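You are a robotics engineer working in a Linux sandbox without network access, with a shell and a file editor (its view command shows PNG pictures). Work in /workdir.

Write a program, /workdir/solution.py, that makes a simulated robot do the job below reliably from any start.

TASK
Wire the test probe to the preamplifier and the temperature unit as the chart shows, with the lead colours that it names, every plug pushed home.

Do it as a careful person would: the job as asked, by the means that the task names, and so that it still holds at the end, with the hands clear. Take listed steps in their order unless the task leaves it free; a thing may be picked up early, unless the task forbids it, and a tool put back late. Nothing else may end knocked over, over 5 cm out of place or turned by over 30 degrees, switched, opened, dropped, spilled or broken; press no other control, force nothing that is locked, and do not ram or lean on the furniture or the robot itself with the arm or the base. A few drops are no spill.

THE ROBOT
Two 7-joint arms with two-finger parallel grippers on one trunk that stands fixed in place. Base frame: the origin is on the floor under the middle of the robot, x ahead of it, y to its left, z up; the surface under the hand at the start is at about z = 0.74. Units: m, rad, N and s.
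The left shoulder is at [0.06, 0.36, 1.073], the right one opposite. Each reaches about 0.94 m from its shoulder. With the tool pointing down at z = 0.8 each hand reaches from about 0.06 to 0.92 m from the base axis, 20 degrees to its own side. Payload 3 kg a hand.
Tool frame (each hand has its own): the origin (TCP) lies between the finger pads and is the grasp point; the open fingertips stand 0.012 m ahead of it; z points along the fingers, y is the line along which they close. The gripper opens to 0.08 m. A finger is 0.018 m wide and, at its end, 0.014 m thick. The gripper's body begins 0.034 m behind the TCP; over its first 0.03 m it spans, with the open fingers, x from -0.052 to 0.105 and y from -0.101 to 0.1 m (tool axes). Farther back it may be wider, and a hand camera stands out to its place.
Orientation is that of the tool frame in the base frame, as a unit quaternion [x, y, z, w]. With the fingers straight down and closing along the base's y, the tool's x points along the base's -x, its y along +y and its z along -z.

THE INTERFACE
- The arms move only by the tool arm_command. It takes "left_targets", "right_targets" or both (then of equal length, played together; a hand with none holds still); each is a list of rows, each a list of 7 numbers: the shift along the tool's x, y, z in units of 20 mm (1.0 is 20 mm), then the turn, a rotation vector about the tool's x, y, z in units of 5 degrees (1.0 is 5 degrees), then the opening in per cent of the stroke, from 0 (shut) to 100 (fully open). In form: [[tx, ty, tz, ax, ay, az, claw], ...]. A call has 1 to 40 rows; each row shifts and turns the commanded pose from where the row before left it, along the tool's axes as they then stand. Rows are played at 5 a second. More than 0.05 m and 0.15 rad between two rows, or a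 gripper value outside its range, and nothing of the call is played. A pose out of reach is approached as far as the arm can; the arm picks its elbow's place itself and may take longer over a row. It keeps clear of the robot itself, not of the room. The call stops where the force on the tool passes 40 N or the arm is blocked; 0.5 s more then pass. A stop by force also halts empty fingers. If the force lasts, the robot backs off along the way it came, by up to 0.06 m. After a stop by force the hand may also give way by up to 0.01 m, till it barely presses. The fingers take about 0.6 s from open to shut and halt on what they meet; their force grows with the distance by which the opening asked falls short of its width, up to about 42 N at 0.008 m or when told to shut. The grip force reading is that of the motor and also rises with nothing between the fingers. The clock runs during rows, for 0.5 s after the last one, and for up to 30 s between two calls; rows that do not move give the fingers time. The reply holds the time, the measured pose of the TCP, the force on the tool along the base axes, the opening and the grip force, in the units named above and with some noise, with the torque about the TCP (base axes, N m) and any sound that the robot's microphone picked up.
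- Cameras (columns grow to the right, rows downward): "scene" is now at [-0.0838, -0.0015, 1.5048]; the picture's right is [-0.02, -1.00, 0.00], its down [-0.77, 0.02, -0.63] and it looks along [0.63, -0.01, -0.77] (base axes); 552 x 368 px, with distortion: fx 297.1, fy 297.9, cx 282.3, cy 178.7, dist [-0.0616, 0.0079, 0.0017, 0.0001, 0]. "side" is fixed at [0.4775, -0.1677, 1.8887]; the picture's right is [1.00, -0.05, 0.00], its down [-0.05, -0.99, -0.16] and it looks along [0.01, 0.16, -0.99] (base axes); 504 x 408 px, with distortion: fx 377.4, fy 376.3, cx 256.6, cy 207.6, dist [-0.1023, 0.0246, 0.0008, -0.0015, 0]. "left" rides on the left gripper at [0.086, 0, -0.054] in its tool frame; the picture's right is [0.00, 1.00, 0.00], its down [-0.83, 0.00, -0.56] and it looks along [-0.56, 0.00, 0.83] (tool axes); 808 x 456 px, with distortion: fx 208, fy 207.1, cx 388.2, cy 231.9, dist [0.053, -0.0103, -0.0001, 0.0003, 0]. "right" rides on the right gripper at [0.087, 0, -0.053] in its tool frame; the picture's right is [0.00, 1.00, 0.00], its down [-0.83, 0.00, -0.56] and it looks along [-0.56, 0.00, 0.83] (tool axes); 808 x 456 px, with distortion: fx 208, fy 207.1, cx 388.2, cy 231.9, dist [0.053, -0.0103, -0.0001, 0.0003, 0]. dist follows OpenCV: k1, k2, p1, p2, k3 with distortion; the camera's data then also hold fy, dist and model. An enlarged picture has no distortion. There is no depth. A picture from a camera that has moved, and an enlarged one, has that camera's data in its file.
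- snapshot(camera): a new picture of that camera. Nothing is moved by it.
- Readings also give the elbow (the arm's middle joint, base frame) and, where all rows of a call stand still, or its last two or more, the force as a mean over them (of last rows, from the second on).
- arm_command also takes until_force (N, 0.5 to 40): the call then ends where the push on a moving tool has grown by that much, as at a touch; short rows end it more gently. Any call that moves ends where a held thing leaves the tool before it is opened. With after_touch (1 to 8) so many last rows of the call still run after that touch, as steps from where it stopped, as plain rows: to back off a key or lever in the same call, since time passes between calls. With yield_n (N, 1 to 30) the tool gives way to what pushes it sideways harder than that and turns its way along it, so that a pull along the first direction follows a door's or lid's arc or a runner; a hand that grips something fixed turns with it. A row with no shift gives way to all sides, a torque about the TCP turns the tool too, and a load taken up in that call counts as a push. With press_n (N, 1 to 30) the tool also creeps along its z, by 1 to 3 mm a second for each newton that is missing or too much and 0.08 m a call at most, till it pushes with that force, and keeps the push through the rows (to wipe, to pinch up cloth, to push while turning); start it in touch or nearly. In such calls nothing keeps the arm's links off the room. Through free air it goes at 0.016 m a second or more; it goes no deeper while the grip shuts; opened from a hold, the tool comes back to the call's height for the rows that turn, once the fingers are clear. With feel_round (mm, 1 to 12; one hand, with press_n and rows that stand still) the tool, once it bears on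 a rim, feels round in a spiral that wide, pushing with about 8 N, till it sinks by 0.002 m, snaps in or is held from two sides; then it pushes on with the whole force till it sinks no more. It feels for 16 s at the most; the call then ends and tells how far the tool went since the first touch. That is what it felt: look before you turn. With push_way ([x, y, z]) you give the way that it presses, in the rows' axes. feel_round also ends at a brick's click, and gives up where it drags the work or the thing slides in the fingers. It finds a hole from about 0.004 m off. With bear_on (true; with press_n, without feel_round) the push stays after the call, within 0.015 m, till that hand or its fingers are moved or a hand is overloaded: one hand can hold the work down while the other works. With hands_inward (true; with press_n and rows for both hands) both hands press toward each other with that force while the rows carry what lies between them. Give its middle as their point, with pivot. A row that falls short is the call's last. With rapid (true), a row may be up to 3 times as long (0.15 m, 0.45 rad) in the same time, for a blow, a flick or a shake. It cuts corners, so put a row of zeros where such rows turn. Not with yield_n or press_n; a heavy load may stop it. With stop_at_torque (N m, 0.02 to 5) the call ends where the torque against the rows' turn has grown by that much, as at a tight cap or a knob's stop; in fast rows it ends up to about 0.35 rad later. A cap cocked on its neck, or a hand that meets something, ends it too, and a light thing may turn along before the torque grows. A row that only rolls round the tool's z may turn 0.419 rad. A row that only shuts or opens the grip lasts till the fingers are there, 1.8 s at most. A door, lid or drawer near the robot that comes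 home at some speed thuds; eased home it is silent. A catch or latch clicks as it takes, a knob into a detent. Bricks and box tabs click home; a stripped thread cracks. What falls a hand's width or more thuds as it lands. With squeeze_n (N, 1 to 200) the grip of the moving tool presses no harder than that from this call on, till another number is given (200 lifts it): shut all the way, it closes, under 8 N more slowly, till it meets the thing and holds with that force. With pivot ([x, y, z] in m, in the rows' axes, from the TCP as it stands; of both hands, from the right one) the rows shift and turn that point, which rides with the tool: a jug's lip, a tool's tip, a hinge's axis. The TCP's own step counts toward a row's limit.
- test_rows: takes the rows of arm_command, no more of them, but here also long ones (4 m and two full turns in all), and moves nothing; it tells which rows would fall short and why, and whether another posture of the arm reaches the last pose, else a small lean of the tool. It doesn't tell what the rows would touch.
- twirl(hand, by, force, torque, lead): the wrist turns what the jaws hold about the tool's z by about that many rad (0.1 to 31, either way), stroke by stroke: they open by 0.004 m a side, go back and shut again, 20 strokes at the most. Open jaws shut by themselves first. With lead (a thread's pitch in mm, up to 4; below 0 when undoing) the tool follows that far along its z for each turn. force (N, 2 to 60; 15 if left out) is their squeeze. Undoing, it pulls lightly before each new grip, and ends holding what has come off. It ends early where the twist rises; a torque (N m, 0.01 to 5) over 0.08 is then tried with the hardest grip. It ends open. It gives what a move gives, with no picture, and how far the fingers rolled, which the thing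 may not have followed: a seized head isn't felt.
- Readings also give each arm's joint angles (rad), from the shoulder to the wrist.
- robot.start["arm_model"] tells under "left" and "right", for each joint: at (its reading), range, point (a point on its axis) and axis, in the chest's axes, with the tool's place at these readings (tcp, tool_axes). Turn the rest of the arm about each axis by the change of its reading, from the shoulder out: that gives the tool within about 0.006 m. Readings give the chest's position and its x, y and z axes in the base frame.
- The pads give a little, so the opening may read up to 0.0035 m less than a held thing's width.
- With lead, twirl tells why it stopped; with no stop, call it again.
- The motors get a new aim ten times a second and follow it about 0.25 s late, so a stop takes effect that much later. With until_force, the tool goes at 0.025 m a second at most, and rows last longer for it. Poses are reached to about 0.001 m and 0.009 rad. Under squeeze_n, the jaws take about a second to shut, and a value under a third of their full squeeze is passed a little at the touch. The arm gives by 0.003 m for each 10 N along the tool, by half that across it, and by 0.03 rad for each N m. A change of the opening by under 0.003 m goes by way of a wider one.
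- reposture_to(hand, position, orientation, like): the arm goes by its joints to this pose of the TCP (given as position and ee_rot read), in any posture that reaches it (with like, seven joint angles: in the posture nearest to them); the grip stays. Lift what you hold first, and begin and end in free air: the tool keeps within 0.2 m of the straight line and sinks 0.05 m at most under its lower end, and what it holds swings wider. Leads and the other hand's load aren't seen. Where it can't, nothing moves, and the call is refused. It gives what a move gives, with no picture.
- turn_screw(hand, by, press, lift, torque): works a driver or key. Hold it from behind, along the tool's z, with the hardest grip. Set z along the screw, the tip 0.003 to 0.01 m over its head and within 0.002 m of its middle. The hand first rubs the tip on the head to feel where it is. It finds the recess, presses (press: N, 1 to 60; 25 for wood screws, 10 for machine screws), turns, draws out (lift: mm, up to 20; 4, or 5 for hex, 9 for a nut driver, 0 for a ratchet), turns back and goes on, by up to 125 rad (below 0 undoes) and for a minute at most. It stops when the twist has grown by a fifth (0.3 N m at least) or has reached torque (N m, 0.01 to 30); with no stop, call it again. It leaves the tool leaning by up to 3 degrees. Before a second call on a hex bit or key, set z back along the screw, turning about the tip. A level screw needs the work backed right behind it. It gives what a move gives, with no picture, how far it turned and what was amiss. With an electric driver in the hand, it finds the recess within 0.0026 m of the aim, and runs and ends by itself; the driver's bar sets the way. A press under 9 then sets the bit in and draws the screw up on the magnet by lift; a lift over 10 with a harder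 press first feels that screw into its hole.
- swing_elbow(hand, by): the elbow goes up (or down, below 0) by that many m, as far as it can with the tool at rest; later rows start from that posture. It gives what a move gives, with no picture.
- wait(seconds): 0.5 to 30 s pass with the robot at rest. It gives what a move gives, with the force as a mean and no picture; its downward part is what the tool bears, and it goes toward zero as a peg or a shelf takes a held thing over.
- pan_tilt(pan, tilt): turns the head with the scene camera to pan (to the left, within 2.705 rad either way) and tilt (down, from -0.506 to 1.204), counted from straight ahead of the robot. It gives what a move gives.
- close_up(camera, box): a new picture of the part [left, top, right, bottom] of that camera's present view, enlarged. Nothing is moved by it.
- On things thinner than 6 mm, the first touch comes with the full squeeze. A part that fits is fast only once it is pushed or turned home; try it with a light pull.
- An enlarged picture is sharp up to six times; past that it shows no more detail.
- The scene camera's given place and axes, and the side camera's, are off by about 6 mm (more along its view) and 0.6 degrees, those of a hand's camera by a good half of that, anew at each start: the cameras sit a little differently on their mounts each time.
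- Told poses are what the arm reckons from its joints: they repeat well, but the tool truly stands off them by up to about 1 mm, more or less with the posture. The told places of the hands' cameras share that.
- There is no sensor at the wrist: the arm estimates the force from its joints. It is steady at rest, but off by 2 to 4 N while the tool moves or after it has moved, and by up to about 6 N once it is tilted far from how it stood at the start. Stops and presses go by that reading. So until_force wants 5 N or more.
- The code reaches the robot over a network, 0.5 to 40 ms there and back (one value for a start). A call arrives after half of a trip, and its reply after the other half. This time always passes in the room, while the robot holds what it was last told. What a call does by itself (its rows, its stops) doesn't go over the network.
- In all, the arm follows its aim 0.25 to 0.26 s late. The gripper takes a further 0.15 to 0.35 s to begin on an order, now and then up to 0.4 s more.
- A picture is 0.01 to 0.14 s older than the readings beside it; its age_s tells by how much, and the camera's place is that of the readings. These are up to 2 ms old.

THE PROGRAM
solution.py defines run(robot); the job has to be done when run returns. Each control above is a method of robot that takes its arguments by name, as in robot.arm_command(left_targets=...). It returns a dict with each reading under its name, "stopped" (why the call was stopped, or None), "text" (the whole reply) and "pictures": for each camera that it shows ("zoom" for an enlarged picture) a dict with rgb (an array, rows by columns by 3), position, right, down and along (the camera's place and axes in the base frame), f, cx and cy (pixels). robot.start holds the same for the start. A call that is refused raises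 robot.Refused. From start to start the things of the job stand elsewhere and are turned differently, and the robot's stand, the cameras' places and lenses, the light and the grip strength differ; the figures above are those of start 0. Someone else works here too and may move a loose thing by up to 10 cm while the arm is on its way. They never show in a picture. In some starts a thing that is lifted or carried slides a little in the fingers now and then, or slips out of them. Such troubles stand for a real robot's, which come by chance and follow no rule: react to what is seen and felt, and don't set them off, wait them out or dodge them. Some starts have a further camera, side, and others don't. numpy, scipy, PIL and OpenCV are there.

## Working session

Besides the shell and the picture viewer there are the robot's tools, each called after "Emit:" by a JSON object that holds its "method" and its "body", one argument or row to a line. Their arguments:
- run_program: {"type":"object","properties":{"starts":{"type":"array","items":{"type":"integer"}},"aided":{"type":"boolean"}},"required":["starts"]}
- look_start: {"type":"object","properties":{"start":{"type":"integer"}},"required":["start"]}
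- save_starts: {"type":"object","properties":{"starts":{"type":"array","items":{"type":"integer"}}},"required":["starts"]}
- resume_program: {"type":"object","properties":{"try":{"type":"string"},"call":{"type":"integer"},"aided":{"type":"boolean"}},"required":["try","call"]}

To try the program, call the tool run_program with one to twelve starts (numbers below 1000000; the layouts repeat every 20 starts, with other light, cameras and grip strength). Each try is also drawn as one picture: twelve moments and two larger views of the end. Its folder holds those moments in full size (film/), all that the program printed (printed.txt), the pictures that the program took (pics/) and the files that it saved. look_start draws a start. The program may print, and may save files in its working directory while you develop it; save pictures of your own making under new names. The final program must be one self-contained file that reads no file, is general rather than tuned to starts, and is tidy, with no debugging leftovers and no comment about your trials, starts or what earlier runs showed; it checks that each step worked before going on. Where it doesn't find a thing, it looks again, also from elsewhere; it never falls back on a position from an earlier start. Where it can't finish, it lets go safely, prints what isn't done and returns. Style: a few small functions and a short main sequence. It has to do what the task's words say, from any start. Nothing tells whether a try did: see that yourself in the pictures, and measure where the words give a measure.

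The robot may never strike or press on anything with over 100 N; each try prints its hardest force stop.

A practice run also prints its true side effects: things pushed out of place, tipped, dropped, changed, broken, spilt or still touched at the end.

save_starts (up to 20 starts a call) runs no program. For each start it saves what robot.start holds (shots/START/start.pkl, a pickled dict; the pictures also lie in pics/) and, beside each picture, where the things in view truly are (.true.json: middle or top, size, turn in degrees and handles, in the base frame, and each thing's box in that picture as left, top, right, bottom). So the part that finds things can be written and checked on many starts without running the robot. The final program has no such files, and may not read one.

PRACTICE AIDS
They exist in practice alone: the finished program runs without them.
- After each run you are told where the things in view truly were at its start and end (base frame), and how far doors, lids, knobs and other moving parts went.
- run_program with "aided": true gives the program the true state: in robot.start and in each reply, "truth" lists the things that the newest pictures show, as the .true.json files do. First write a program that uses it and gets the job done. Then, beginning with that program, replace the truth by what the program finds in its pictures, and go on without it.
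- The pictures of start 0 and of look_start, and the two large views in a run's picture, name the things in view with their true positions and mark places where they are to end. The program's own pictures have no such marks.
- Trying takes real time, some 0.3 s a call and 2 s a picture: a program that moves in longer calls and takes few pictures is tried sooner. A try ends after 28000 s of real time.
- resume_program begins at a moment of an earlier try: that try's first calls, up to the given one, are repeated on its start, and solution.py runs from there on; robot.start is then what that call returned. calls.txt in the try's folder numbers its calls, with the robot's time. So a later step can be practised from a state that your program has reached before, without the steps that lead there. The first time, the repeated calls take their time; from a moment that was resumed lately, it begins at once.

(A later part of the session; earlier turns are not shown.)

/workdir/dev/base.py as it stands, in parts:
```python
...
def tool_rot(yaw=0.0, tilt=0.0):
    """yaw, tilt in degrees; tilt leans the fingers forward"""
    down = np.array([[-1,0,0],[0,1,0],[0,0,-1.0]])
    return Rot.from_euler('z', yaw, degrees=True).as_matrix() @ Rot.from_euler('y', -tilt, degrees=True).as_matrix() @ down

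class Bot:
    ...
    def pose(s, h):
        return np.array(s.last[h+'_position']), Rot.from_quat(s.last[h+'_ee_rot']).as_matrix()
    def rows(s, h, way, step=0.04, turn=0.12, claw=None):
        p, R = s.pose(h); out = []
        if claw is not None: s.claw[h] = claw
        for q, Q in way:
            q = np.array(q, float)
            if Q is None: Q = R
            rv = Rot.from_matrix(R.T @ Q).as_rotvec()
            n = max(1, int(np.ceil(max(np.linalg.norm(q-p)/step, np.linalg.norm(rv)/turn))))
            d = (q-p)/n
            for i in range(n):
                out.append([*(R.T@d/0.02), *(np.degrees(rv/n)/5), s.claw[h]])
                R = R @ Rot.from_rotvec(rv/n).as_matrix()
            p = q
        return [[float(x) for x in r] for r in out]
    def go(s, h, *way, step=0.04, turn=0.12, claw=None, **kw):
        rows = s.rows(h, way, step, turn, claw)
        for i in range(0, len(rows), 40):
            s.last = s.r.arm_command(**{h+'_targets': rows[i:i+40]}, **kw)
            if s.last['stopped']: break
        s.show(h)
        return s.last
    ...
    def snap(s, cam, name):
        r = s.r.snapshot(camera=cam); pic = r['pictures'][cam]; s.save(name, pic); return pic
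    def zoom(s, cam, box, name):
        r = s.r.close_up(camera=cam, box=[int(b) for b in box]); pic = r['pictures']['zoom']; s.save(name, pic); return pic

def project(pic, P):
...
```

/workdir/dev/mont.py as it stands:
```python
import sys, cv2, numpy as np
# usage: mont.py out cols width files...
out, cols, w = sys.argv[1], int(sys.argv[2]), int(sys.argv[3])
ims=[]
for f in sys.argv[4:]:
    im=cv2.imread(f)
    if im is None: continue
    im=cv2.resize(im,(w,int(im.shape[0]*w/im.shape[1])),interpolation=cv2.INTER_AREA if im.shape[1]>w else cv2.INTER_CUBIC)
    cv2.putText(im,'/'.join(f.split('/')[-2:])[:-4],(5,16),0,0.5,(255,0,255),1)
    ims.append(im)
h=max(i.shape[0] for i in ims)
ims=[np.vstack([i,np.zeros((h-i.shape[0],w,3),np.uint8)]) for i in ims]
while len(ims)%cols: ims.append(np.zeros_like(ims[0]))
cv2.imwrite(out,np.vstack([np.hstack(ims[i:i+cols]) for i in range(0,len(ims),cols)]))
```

View /workdir/v/m.png

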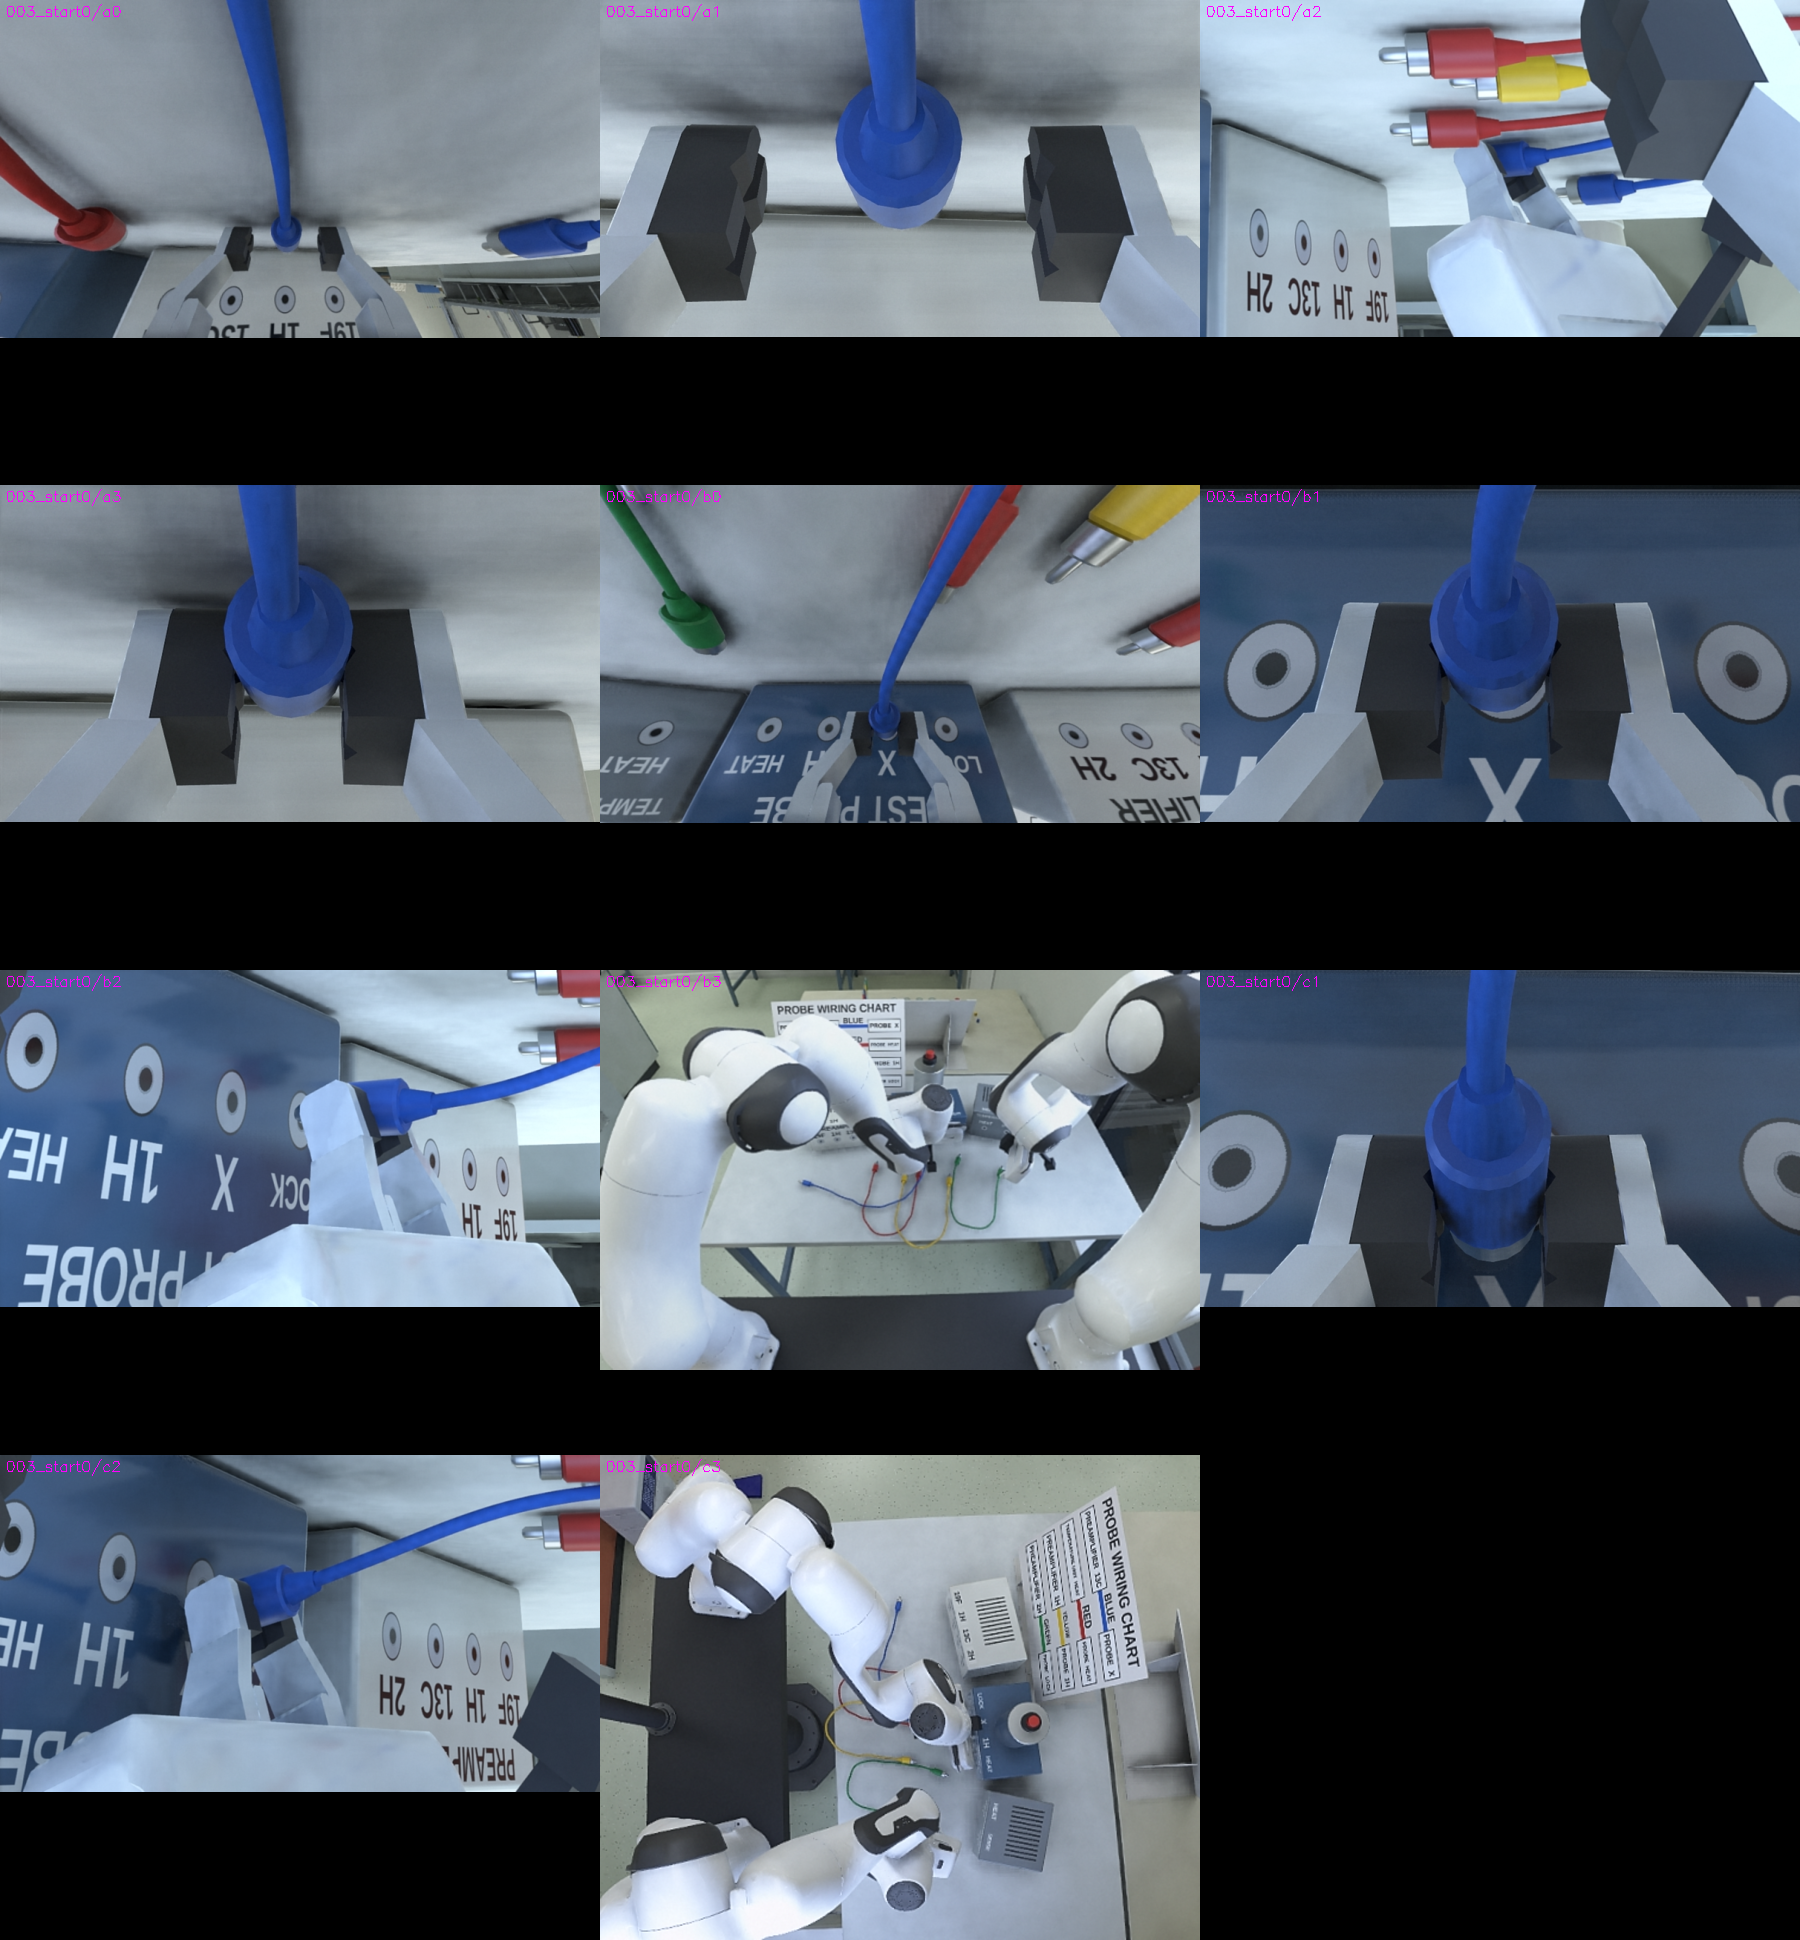

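```bash
cd /workdir; python3 - <<'EOF'
s=open('dev/base.py').read()
s=s.replace("""        s.n = 0
""","""        s.cmd = {h: s.pose(h) for h in ('left','right')}
        s.cams = {}
        for h in ('left', 'right'):
            p, R = s.pose(h); c = robot.start['pictures'][h]
            s.cams[h] = dict(c, position=R.T@(c['position']-p), right=R.T@c['right'], down=R.T@c['down'], along=R.T@c['along'])
""")
s=s.replace("        p, R = s.pose(h); out = []","        p, R = s.cmd[h]; out = []")
s=s.replace("        return [[float(x)","        s.cmd[h] = (p, R)\n        return [[float(x)")
s=s.replace("            if s.last['stopped']: break","            if s.last['stopped']:\n                s.cmd[h] = s.pose(h); break")
s+='''
UP = np.array([0, 0, 1.0])
def unit(deg): return np.array([np.cos(np.radians(deg)), np.sin(np.radians(deg)), 0])
def zoom_at(b, cam, P, half, name):
    c = b.cams[cam]; p, R = b.pose(cam)
    pic = dict(c, position=p+R@c['position'], right=R@c['right'], down=R@c['down'], along=R@c['along'])
    u, v = project(pic, P)[0]
    hv = half*456/808
    u = np.clip(u, half, 808-half); v = np.clip(v, hv, 456-hv)
    return b.zoom(cam, [u-half, v-hv, u+half, v+hv], name)
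def thing(robot, name): return [t for t in robot.start['truth'] if t['name'] == name]
'''
open('dev/base.py','w').write(s)
EOF
cat dev/base.py > solution.py; cat >> solution.py <<'EOF'

def run(robot):
    b = Bot(robot)
    t = thing(robot, 'test probe')[0]; yaw = t['yaw']+90
    F = np.array(t['centre']) - 0.07*unit(yaw); F[2] = 0.79
    for h, o, sg in (('left', 'right', 1), ('right', 'left', -1)):
        b.go(o, ([0.45, -0.45*sg, 1.05], tool_rot(0, 0)))
        b.go(h, ([0.45, F[1]+0.2*sg, 1.05], tool_rot(0, 0)), ([F[0]-0.2, F[1]+0.1*sg, 0.92], tool_rot(0, -25)))
        for k, claw in enumerate((100, 50, 20)):
            b.go(h, b.cmd[h], claw=claw)
            b.zoom(h, [248, 255, 528, 413], f'{h}_f{k}')
            if k == 0: b.snap(h, f'{h}_fs')
        b.claw[h] = 100
        views = [(0.2, 0.0, 0.1, 0, 10), (0.10, 0, 0.06, 0, 22), (0.10, 0, 0.07, 35, 22), (0.10, 0, 0.07, -35, 22), (0.10, 0.06, 0.08, 0, -5),
                 (0.07, 0, 0.03, 0, 25), (0.09, -0.1, 0.07, 10, 40), (0.12, 0.1, 0.06, -10, 35), (0.12, 0.2*sg, 0.06, 0, 20)]
        for k, (d, y, z, yw, tl) in enumerate(views):
            b.go(h, (F - d*unit(yaw+yw) + y*unit(yaw+90) + z*UP, tool_rot(yaw+yw, tl)))
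            b.go(h, b.cmd[h])
            print('   err', (b.pose(h)[0]-b.cmd[h][0]).round(4), Rot.from_matrix(b.pose(h)[1]@b.cmd[h][1].T).as_rotvec().round(4))
            b.snap(h, f'{h}_v{k}')
        b.go(h, ([0.45, F[1]+0.2*sg, 1.05], tool_rot(0, 0)))
EOF
```

```text
(no output)
```

Emit:
{"method": "run_program", "body": {
  "starts": [0,3,4,8],
  "aided": true
}}

```text
start 0: the program ran to its end; ended at 66 s after 74 calls; force stops 0; side effects: none; picture: runs/004_start0/film.png
truly, at the start (base frame, m): blue lead middle [0.381, 0.192, 0.743]; blue plug middle [0.485, 0.294, 0.748], turned -73.0 degrees; blue plug middle [0.525, 0.168, 0.748], turned -73.0 degrees; red lead middle [0.399, 0.036, 0.743]; red plug middle [0.539, 0.076, 0.748], turned -101.0 degrees; red plug middle [0.513, -0.054, 0.748], turned -102.0 degrees; yellow lead middle [0.362, -0.055, 0.744]; yellow plug middle [0.497, -0.01, 0.748], turned -100.0 degrees; yellow plug middle [0.484, -0.141, 0.748], turned -99.0 degrees; green lead middle [0.413, -0.199, 0.743]; green plug middle [0.562, -0.177, 0.748], turned -113.0 degrees; green plug middle [0.511, -0.298, 0.748], turned -113.0 degrees; preamplifier middle [0.699, 0.181, 0.793], turned -82.0 degrees; temperature unit middle [0.724, -0.322, 0.793], turned -105.0 degrees; test probe middle [0.707, -0.088, 0.88], turned -85.0 degrees; wiring chart middle [0.899, 0.19, 0.903], turned -90.0 degrees
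truly, at the end (base frame, m): blue lead middle [0.381, 0.192, 0.743]; blue plug middle [0.485, 0.294, 0.748], turned -73.0 degrees; blue plug middle [0.525, 0.168, 0.748], turned -73.0 degrees; red lead middle [0.399, 0.036, 0.743]; red plug middle [0.539, 0.076, 0.748], turned -101.0 degrees; red plug middle [0.513, -0.054, 0.748], turned -102.0 degrees; yellow lead middle [0.362, -0.055, 0.744]; yellow plug middle [0.497, -0.01, 0.748], turned -100.0 degrees; yellow plug middle [0.484, -0.141, 0.748], turned -99.0 degrees; green lead middle [0.413, -0.199, 0.743]; green plug middle [0.562, -0.177, 0.748], turned -113.0 degrees; green plug middle [0.511, -0.298, 0.748], turned -113.0 degrees; temperature unit middle [0.724, -0.322, 0.793], turned -105.0 degrees; test probe middle [0.707, -0.088, 0.88], turned -85.0 degrees; preamplifier middle [0.699, 0.181, 0.793], turned -82.0 degrees
 -0.28] w=0.0799 g=0.1 stop=None pics=[]
t=45.2 right p=[0.5605, -0.1581, 0.8603] q=[-0.334, 0.923, 0.066, 0.181] F=[0.9, 1.7, 0.1] T=[-0.19, 0.0, -0.26] w=0.0799 g=0.1 stop=None pics=[]
   err [-0.0002  0.0003  0.0003] [ 0.0031 -0.0022 -0.0035]
t=48.1 right p=[0.5509, -0.0441, 0.8605] q=[0.255, 0.948, -0.047, 0.186] F=[0.2, 0.4, -0.5] T=[-0.16, -0.15, -0.22] w=0.0799 g=0.1 stop=None pics=[]
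t=48.8 right p=[0.5508, -0.0439, 0.86] q=[0.254, 0.948, -0.048, 0.187] F=[-0.4, 1.4, -0.7] T=[-0.26, -0.12, -0.18] w=0.0799 g=0.1 stop=None pics=[]
   err [ 0.0001  0.0002 -0.    ] [ 0.0012 -0.0059  0.0008]
t=50.8 right p=[0.533, -0.0428, 0.8702] q=[-0.045, 0.998, 0.0, -0.045] F=[0.8, 1.4, 0.4] T=[0.02, 0.13, -0.12] w=0.0799 g=0.1 stop=None pics=[]
t=51.5 right p=[0.533, -0.0428, 0.8701] q=[-0.044, 0.998, 0.0, -0.045] F=[0.8, 1.7, 0.2] T=[-0.01, 0.14, -0.13] w=0.0799 g=0.1 stop=None pics=[]
   err [0.0006 0.0002 0.0001] [0.0037 0.003  0.0007]
t=53.3 right p=[0.568, -0.1, 0.8205] q=[-0.043, 0.975, 0.012, 0.219] F=[-0.3, 1.1, -0.6] T=[-0.22, 0.0, -0.12] w=0.0799 g=0.0 stop=None pics=[]
t=54.0 right p=[0.5682, -0.1003, 0.8202] q=[-0.043, 0.975, 0.012, 0.218] F=[-0.1, 0.6, 0.0] T=[-0.16, 0.09, -0.13] w=0.0799 g=0.2 stop=None pics=[]
   err [ 0.0007 -0.0001  0.0002] [ 0.005  -0.0034  0.0019]
t=57.3 right p=[0.5595, -0.2161, 0.8596] q=[-0.122, 0.931, 0.045, 0.341] F=[1.2, 0.7, -0.8] T=[-0.21, 0.08, -0.08] w=0.0799 g=0.0 stop=None pics=[]
t=58.7 right p=[0.5594, -0.2169, 0.8596] q=[-0.122, 0.931, 0.045, 0.341] F=[1.3, 0.5, -0.6] T=[-0.09, 0.08, -0.02] w=0.0799 g=0.1 stop=None pics=[]
   err [ 0.0004  0.0001 -0.0004] [ 0.0016 -0.0038 -0.001 ]
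t=60.6 right p=[0.5087, 0.0164, 0.8495] q=[0.041, 0.953, -0.013, 0.3] F=[1.8, -0.6, 1.0] T=[-0.15, 0.07, -0.13] w=0.0799 g=0.1 stop=None pics=[]
t=61.3 right p=[0.5088, 0.016, 0.8496] q=[0.041, 0.953, -0.013, 0.301] F=[1.6, -0.2, 1.2] T=[-0.11, 0.07, -0.06] w=0.0799 g=0.1 stop=None pics=[]
   err [-0.0002  0.     -0.0004] [-0.0002 -0.001   0.0012]
t=63.9 right p=[0.5354, -0.3036, 0.8492] q=[-0.042, 0.984, 0.007, 0.173] F=[1.5, 2.6, -0.7] T=[-0.35, 0.07, -0.33] w=0.0799 g=0.0 stop=None pics=[]
t=64.6 right p=[0.5354, -0.3032, 0.8496] q=[-0.042, 0.984, 0.007, 0.174] F=[1.0, 2.6, -1.1] T=[-0.35, 0.01, -0.32] w=0.0799 g=0.2 stop=None pics=[]
   err [ 0.0002  0.0006 -0.0004] [-0.0008 -0.001  -0.0021]
t=66.5 right p=[0.4492, -0.2943, 1.0491] q=[0.001, 1.0, 0.002, 0.001] F=[0.7, 1.5, -0.8] T=[-0.17, 0.13, -0.19] w=0.0799 g=0.1 stop=None pics=[]

start 3: the program ran to its end; ended at 66 s after 74 calls; force stops 0; side effects: none; picture: runs/004_start3/film.png
truly, at the start (base frame, m): blue lead middle [0.341, 0.323, 0.743]; blue plug middle [0.436, 0.433, 0.748], turned -68.0 degrees; blue plug middle [0.486, 0.311, 0.748], turned -68.0 degrees; red lead middle [0.301, 0.009, 0.743]; red plug middle [0.406, 0.112, 0.748], turned -73.0 degrees; red plug middle [0.443, -0.014, 0.748], turned -75.0 degrees; yellow lead middle [0.401, -0.001, 0.744]; yellow plug middle [0.517, 0.086, 0.748], turned -81.0 degrees; yellow plug middle [0.54, -0.044, 0.748], turned -80.0 degrees; green lead middle [0.324, -0.237, 0.743]; green plug middle [0.412, -0.121, 0.748], turned -64.0 degrees; green plug middle [0.47, -0.24, 0.748], turned -64.0 degrees; temperature unit middle [0.658, -0.146, 0.793], turned -89.0 degrees; preamplifier middle [0.651, 0.335, 0.793],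 turned -88.0 degrees; test probe middle [0.658, 0.083, 0.88], turned -89.0 degrees
truly, at the end (base frame, m): blue lead middle [0.341, 0.323, 0.743]; blue plug middle [0.436, 0.433, 0.748], turned -68.0 degrees; blue plug middle [0.486, 0.311, 0.748], turned -68.0 degrees; red lead middle [0.301, 0.009, 0.743]; red plug middle [0.406, 0.112, 0.748], turned -73.0 degrees; red plug middle [0.443, -0.014, 0.748], turned -75.0 degrees; yellow lead middle [0.401, -0.001, 0.744]; yellow plug middle [0.517, 0.086, 0.748], turned -81.0 degrees; yellow plug middle [0.54, -0.044, 0.748], turned -80.0 degrees; green lead middle [0.324, -0.237, 0.743]; green plug middle [0.412, -0.121, 0.748], turned -64.0 degrees; green plug middle [0.47, -0.24, 0.748], turned -64.0 degrees; temperature unit middle [0.658, -0.146, 0.793], turned -89.0 degrees; preamplifier middle [0.651, 0.335, 0.793], turned -88.0 degrees; test probe middle [0.658, 0.083, 0.88], turned -89.0 degrees
=[-0.25, 0.1, -0.08] w=0.0799 g=0.0 stop=None pics=[]
t=47.9 right p=[0.5072, 0.0235, 0.86] q=[-0.303, 0.933, 0.059, 0.182] F=[1.9, 1.2, -0.2] T=[-0.15, 0.01, -0.1] w=0.0799 g=0.1 stop=None pics=[]
   err [ 0.0001  0.0005 -0.    ] [ 0.0006 -0.0011 -0.0003]
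t=50.6 right p=[0.5045, 0.1377, 0.86] q=[0.287, 0.939, -0.057, 0.181] F=[1.7, -0.1, 0.0] T=[-0.09, 0.14, -0.03] w=0.0799 g=0.0 stop=None pics=[]
t=51.3 right p=[0.5045, 0.1386, 0.8597] q=[0.285, 0.94, -0.056, 0.182] F=[1.8, -0.1, -0.2] T=[-0.23, 0.2, -0.08] w=0.0799 g=0.1 stop=None pics=[]
   err [-0.0006  0.0009 -0.0003] [-0.0007  0.0017  0.0043]
t=53.3 right p=[0.4866, 0.1414, 0.8704] q=[-0.009, 0.999, 0.001, -0.044] F=[0.9, -0.1, -0.1] T=[0.05, 0.06, -0.01] w=0.0799 g=0.1 stop=None pics=[]
t=54.0 right p=[0.4866, 0.1414, 0.8704] q=[-0.009, 0.999, 0.001, -0.044] F=[0.5, -0.1, -0.2] T=[0.03, 0.01, -0.08] w=0.0799 g=0.0 stop=None pics=[]
   err [-0.0004  0.0014  0.0004] [0.0028 0.0008 0.0004]
t=55.7 right p=[0.5178, 0.0812, 0.8195] q=[-0.011, 0.976, 0.004, 0.216] F=[1.8, 1.7, -0.4] T=[-0.32, 0.2, -0.23] w=0.0799 g=0.1 stop=None pics=[]
t=56.5 right p=[0.5178, 0.081, 0.8193] q=[-0.011, 0.976, 0.004, 0.216] F=[2.1, 1.4, -0.3] T=[-0.29, 0.25, -0.22] w=0.0799 g=0.0 stop=None pics=[]
   err [-0.0002  0.0004 -0.0007] [0.003  0.0008 0.0058]
t=58.2 right p=[0.5016, -0.0349, 0.8604] q=[-0.089, 0.936, 0.037, 0.338] F=[1.5, 1.5, 0.4] T=[-0.17, 0.0, -0.24] w=0.0799 g=0.2 stop=None pics=[]
t=58.9 right p=[0.5016, -0.0349, 0.8598] q=[-0.089, 0.935, 0.035, 0.341] F=[1.3, 1.1, 0.6] T=[-0.19, 0.0, -0.23] w=0.0799 g=0.0 stop=None pics=[]
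   err [ 0.0002  0.0005 -0.0002] [ 0.005  -0.0008 -0.0005]
t=60.7 right p=[0.4674, 0.2008, 0.8498] q=[0.074, 0.951, -0.024, 0.298] F=[2.5, 0.3, 0.2] T=[-0.14, 0.24, -0.21] w=0.0799 g=0.2 stop=None pics=[]
t=61.5 right p=[0.4674, 0.201, 0.85] q=[0.075, 0.951, -0.022, 0.298] F=[2.1, 0.1, 0.8] T=[-0.14, 0.36, -0.18] w=0.0799 g=0.1 stop=None pics=[]
   err [-0.0003  0.0005 -0.    ] [0.0034 0.0033 0.0006]
t=63.9 right p=[0.4708, -0.1189, 0.8495] q=[-0.009, 0.984, 0.004, 0.175] F=[1.3, 2.1, 0.5] T=[-0.28, 0.05, -0.23] w=0.0799 g=0.0 stop=None pics=[]
t=64.6 right p=[0.4711, -0.1191, 0.8492] q=[-0.008, 0.985, 0.002, 0.175] F=[1.6, 1.9, 0.6] T=[-0.34, 0.08, -0.2] w=0.0799 g=0.0 stop=None pics=[]
   err [-0.0004  0.0012 -0.0008] [ 0.0012 -0.0026 -0.001 ]
t=66.3 right p=[0.4496, -0.1173, 1.0494] q=[-0.001, 1.0, 0.001, 0.003] F=[0.1, 2.3, -1.3] T=[-0.3, 0.05, -0.16] w=0.0799 g=0.0 stop=None pics=[]

start 4: the program ran to its end; ended at 68 s after 74 calls; force stops 0; side effects: none; picture: runs/004_start4/film.png
truly, at the start (base frame, m): blue lead middle [0.38, 0.239, 0.743]; blue plug middle [0.504, 0.314, 0.748], turned -86.0 degrees; blue plug middle [0.514, 0.183, 0.748], turned -86.0 degrees; red lead middle [0.408, -0.072, 0.743]; red plug middle [0.535, -0.001, 0.748], turned -88.0 degrees; red plug middle [0.54, -0.133, 0.748], turned -88.0 degrees; yellow lead middle [0.391, -0.161, 0.744]; yellow plug middle [0.513, -0.081, 0.748], turned -83.0 degrees; yellow plug middle [0.527, -0.212, 0.748], turned -84.0 degrees; green lead middle [0.343, -0.339, 0.743]; green plug middle [0.483, -0.302, 0.748], turned -102.0 degrees; green plug middle [0.456, -0.431, 0.748], turned -102.0 degrees; wiring chart middle [0.844, 0.148, 0.903], turned -89.0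 degrees; preamplifier middle [0.646, 0.173, 0.793], turned -95.0 degrees; test probe middle [0.655, -0.085, 0.88], turned -90.0 degrees; temperature unit middle [0.646, -0.33, 0.793], turned -95.0 degrees
truly, at the end (base frame, m): blue lead middle [0.38, 0.239, 0.743]; blue plug middle [0.504, 0.314, 0.748], turned -86.0 degrees; blue plug middle [0.514, 0.183, 0.748], turned -86.0 degrees; red lead middle [0.408, -0.072, 0.743]; red plug middle [0.535, -0.001, 0.748], turned -88.0 degrees; red plug middle [0.54, -0.133, 0.748], turned -88.0 degrees; yellow lead middle [0.391, -0.161, 0.744]; yellow plug middle [0.513, -0.081, 0.748], turned -83.0 degrees; yellow plug middle [0.527, -0.212, 0.748], turned -84.0 degrees; green lead middle [0.343, -0.339, 0.743]; green plug middle [0.483, -0.302, 0.748], turned -102.0 degrees; green plug middle [0.456, -0.431, 0.748], turned -102.0 degrees; temperature unit middle [0.646, -0.33, 0.793], turned -95.0 degrees; test probe middle [0.655, -0.085, 0.88], turned -90.0 degrees; preamplifier middle [0.646, 0.173, 0.793], turned -95.0 degrees
0.15, 0.1] w=0.0796 g=0.0 stop=None pics=[]
t=49.1 right p=[0.5029, -0.1423, 0.8595] q=[-0.295, 0.937, 0.057, 0.18] F=[0.9, 0.4, -0.9] T=[-0.08, -0.05, 0.11] w=0.0796 g=0.0 stop=None pics=[]
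   err [-0.0002  0.0001 -0.0005] [-0.0019  0.0038 -0.0007]
t=51.9 right p=[0.5017, -0.0271, 0.8598] q=[0.297, 0.936, -0.057, 0.181] F=[-0.6, 0.4, 0.2] T=[-0.14, -0.1, 0.1] w=0.0796 g=0.0 stop=None pics=[]
t=52.6 right p=[0.502, -0.0273, 0.8599] q=[0.295, 0.936, -0.056, 0.181] F=[-0.8, 1.0, -0.2] T=[-0.21, -0.13, 0.02] w=0.0796 g=0.1 stop=None pics=[]
   err [-0.0011  0.0003 -0.0001] [0.0031 0.001  0.0006]
t=54.6 right p=[0.4846, -0.025, 0.8695] q=[-0.001, 0.999, 0.002, -0.044] F=[1.0, 0.5, -1.1] T=[-0.04, 0.08, -0.12] w=0.0796 g=0.1 stop=None pics=[]
t=55.3 right p=[0.4845, -0.0247, 0.8698] q=[0.0, 0.999, 0.002, -0.044] F=[1.0, 0.6, -1.4] T=[-0.02, 0.06, -0.07] w=0.0796 g=0.0 stop=None pics=[]
   err [-0.0005  0.0003 -0.0002] [ 0.004   0.0008 -0.0002]
t=56.9 right p=[0.5146, -0.0846, 0.8199] q=[0.0, 0.977, 0.002, 0.215] F=[-0.5, 1.6, -0.2] T=[-0.29, -0.07, -0.01] w=0.0796 g=0.0 stop=None pics=[]
t=57.7 right p=[0.5146, -0.0849, 0.8198] q=[0.0, 0.977, 0.001, 0.214] F=[-0.4, 1.6, -0.2] T=[-0.27, -0.08, -0.02] w=0.0796 g=0.0 stop=None pics=[]
   err [-0.0004  0.0001 -0.0002] [0.002  0.0051 0.0004]
t=59.8 right p=[0.4955, -0.2005, 0.8596] q=[-0.082, 0.936, 0.032, 0.341] F=[0.9, 1.7, -1.1] T=[-0.19, -0.04, -0.05] w=0.0796 g=0.1 stop=None pics=[]
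t=60.6 right p=[0.4958, -0.2004, 0.8593] q=[-0.082, 0.936, 0.032, 0.341] F=[1.9, 1.3, -0.5] T=[-0.16, 0.04, -0.03] w=0.0796 g=0.1 stop=None pics=[]
   err [-0.0006  0.0002 -0.0007] [ 0.0041 -0.0003  0.0017]
t=62.4 right p=[0.4662, 0.036, 0.8501] q=[0.083, 0.951, -0.027, 0.298] F=[-1.5, -0.7, -0.1] T=[0.02, -0.15, 0.2] w=0.0796 g=0.1 stop=None pics=[]
t=63.1 right p=[0.4661, 0.0363, 0.85] q=[0.083, 0.95, -0.025, 0.299] F=[-0.9, -0.4, -0.5] T=[-0.07, -0.18, 0.09] w=0.0796 g=0.1 stop=None pics=[]
   err [-0.0007  0.0005 -0.    ] [0.0023 0.0008 0.0009]
t=65.5 right p=[0.4642, -0.2845, 0.8492] q=[-0.001, 0.985, 0.002, 0.174] F=[0.6, 0.5, -0.5] T=[-0.22, 0.01, -0.01] w=0.0796 g=0.1 stop=None pics=[]
t=66.2 right p=[0.4642, -0.2848, 0.8491] q=[0.0, 0.985, 0.0, 0.174] F=[0.5, 0.3, -0.4] T=[-0.23, -0.03, 0.01] w=0.0796 g=0.1 stop=None pics=[]
   err [-0.0008  0.0002 -0.0009] [-0.     -0.0006  0.    ]
t=68.0 right p=[0.449, -0.2851, 1.0497] q=[-0.002, 1.0, 0.001, 0.0] F=[0.7, 1.6, -1.4] T=[-0.16, 0.02, -0.03] w=0.0796 g=0.0 stop=None pics=[]

start 8: the program ran to its end; ended at 67 s after 74 calls; force stops 0; side effects: none; picture: runs/004_start8/film.png
truly, at the start (base frame, m): blue lead middle [0.4, 0.164, 0.744]; blue plug middle [0.533, 0.2, 0.748], turned -104.0 degrees; blue plug middle [0.521, 0.072, 0.748], turned -103.0 degrees; red lead middle [0.484, 0.158, 0.743]; red plug middle [0.619, 0.208, 0.748], turned -100.0 degrees; red plug middle [0.605, 0.076, 0.748], turned -96.0 degrees; yellow lead middle [0.441, -0.039, 0.743]; yellow plug middle [0.572, 0.025, 0.748], turned -91.0 degrees; yellow plug middle [0.57, -0.107, 0.748], turned -91.0 degrees; green lead middle [0.471, -0.335, 0.743]; green plug middle [0.575, -0.232, 0.748],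 turned -72.0 degrees; green plug middle [0.615, -0.357, 0.748], turned -72.0 degrees; preamplifier middle [0.754, 0.231, 0.793], turned -87.0 degrees; test probe middle [0.766, -0.03, 0.88], turned -92.0 degrees; temperature unit middle [0.813, -0.252, 0.793], turned -89.0 degrees
truly, at the end (base frame, m): blue lead middle [0.4, 0.164, 0.744]; blue plug middle [0.533, 0.2, 0.748], turned -104.0 degrees; blue plug middle [0.521, 0.072, 0.748], turned -103.0 degrees; red lead middle [0.484, 0.158, 0.743]; red plug middle [0.619, 0.208, 0.748], turned -100.0 degrees; red plug middle [0.605, 0.076, 0.748], turned -96.0 degrees; yellow lead middle [0.441, -0.039, 0.743]; yellow plug middle [0.572, 0.025, 0.748], turned -91.0 degrees; yellow plug middle [0.57, -0.107, 0.748], turned -91.0 degrees; green lead middle [0.471, -0.335, 0.743]; green plug middle [0.575, -0.232, 0.748], turned -72.0 degrees; green plug middle [0.615, -0.357, 0.748], turned -72.0 degrees; test probe middle [0.766, -0.03, 0.88], turned -92.0 degrees; temperature unit middle [0.813, -0.252, 0.793], turned -89.0 degrees
0.04] w=0.0802 g=0.2 stop=None pics=[]
t=47.2 right p=[0.6124, -0.083, 0.8596] q=[-0.277, 0.942, 0.055, 0.183] F=[1.0, 0.8, -0.8] T=[-0.15, -0.04, 0.09] w=0.0802 g=0.1 stop=None pics=[]
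   err [ 0.0002 -0.001  -0.0004] [ 0.0021  0.0008 -0.0035]
t=50.1 right p=[0.6157, 0.0317, 0.8601] q=[0.315, 0.93, -0.06, 0.18] F=[-0.4, -0.8, -0.7] T=[0.06, -0.13, 0.01] w=0.0802 g=0.1 stop=None pics=[]
t=50.8 right p=[0.6157, 0.0319, 0.8599] q=[0.313, 0.931, -0.06, 0.18] F=[-0.1, -0.3, -0.8] T=[0.0, -0.12, -0.01] w=0.0802 g=0.0 stop=None pics=[]
   err [-0.0005 -0.0007 -0.0001] [ 0.0022  0.0013 -0.0027]
t=52.8 right p=[0.5977, 0.0358, 0.8702] q=[0.016, 0.999, 0.002, -0.044] F=[0.8, -0.6, -1.0] T=[0.04, -0.06, 0.01] w=0.0802 g=0.0 stop=None pics=[]
t=53.6 right p=[0.5979, 0.0353, 0.8699] q=[0.018, 0.999, 0.002, -0.044] F=[1.3, -0.6, -0.1] T=[0.15, 0.01, -0.03] w=0.0802 g=0.1 stop=None pics=[]
   err [-0.0003 -0.0006 -0.0001] [ 0.0024  0.0007 -0.0012]
t=55.2 right p=[0.6258, -0.0263, 0.8204] q=[0.016, 0.976, -0.001, 0.216] F=[0.2, -0.6, -0.7] T=[0.07, -0.15, 0.02] w=0.0802 g=0.1 stop=None pics=[]
t=55.9 right p=[0.6257, -0.0261, 0.8202] q=[0.016, 0.977, -0.003, 0.215] F=[1.0, -0.2, 0.1] T=[0.0, -0.08, 0.04] w=0.0802 g=0.1 stop=None pics=[]
   err [-0.0004 -0.001   0.0002] [0.0011 0.0031 0.0024]
t=57.3 right p=[0.6026, -0.1408, 0.8594] q=[-0.065, 0.938, 0.024, 0.339] F=[1.0, 0.3, -0.9] T=[0.11, -0.17, 0.03] w=0.0802 g=0.0 stop=None pics=[]
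t=58.1 right p=[0.6027, -0.1404, 0.8592] q=[-0.065, 0.938, 0.023, 0.34] F=[0.4, 0.3, -0.6] T=[0.05, -0.1, 0.02] w=0.0802 g=0.1 stop=None pics=[]
   err [-0.0007 -0.0004 -0.0008] [-0.0014  0.0025 -0.0016]
t=59.9 right p=[0.5818, 0.0964, 0.8501] q=[0.101, 0.948, -0.032, 0.299] F=[0.9, -0.1, -1.3] T=[0.04, -0.11, -0.03] w=0.0802 g=0.1 stop=None pics=[]
t=60.6 right p=[0.5818, 0.0966, 0.8502] q=[0.101, 0.948, -0.031, 0.299] F=[0.4, 0.3, -0.8] T=[0.05, -0.22, 0.03] w=0.0802 g=0.1 stop=None pics=[]
   err [-0.0004 -0.0007  0.0002] [ 0.0016 -0.0004 -0.0023]
t=63.8 right p=[0.5685, -0.2231, 0.8483] q=[0.019, 0.984, -0.003, 0.174] F=[1.2, -0.4, 0.2] T=[0.01, -0.08, 0.11] w=0.0802 g=0.1 stop=None pics=[]
t=65.3 right p=[0.5683, -0.2238, 0.8498] q=[0.019, 0.984, -0.002, 0.174] F=[0.7, -0.3, -0.6] T=[0.07, 0.03, -0.06] w=0.0802 g=0.1 stop=None pics=[]
   err [-0.0008 -0.0006 -0.0002] [ 0.0026 -0.001  -0.0032]
t=67.1 right p=[0.4494, -0.2282, 1.0488] q=[0.001, 1.0, 0.002, 0.003] F=[0.9, -0.1, 0.2] T=[-0.05, 0.05, 0.07] w=0.0802 g=0.0 stop=None pics=[]
```

```bash
cd /workdir; ls runs; R=$(ls -d runs/*start0 | tail -1); grep -v '^t=' $R/printed.txt | cut -c1-220; python3 dev/mont.py v/m.png 3 540 $R/left_f?.png $R/left_v[0-7].png
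```

```text
002_start0
003_start0
004_start0
004_start3
004_start4
004_start8
   err [-0.0002 -0.0001  0.    ] [ 0.0004 -0.0019  0.0011]
   err [-0.0001 -0.0001  0.0001] [ 0.0037 -0.0024 -0.001 ]
   err [-0.0003  0.0004 -0.0006] [ 0.      0.005  -0.0012]
   err [-0.0001  0.0001  0.0005] [-0.0059 -0.0019 -0.0008]
   err [-0.0003 -0.0001  0.0001] [-0.0003  0.0028  0.0009]
   err [-0.0006  0.0002  0.0001] [0.0004 0.0027 0.003 ]
   err [ 0.0001  0.0003 -0.0002] [-0.0021  0.0046  0.0001]
   err [-0.0003 -0.0003  0.0001] [ 0.0036 -0.0012  0.0024]
   err [-0.0003  0.0003  0.0001] [0.0027 0.0011 0.0006]
   err [ 0.0006  0.0003 -0.0004] [ 0.0029 -0.0018 -0.0047]
   err [0.0009 0.0002 0.0003] [-0.0007 -0.0006  0.0002]
   err [-0.0002  0.0003  0.0003] [ 0.0031 -0.0022 -0.0035]
   err [ 0.0001  0.0002 -0.    ] [ 0.0012 -0.0059  0.0008]
   err [0.0006 0.0002 0.0001] [0.0037 0.003  0.0007]
   err [ 0.0007 -0.0001  0.0002] [ 0.005  -0.0034  0.0019]
   err [ 0.0004  0.0001 -0.0004] [ 0.0016 -0.0038 -0.001 ]
   err [-0.0002  0.     -0.0004] [-0.0002 -0.001   0.0012]
   err [ 0.0002  0.0006 -0.0004] [-0.0008 -0.001  -0.0021]
```

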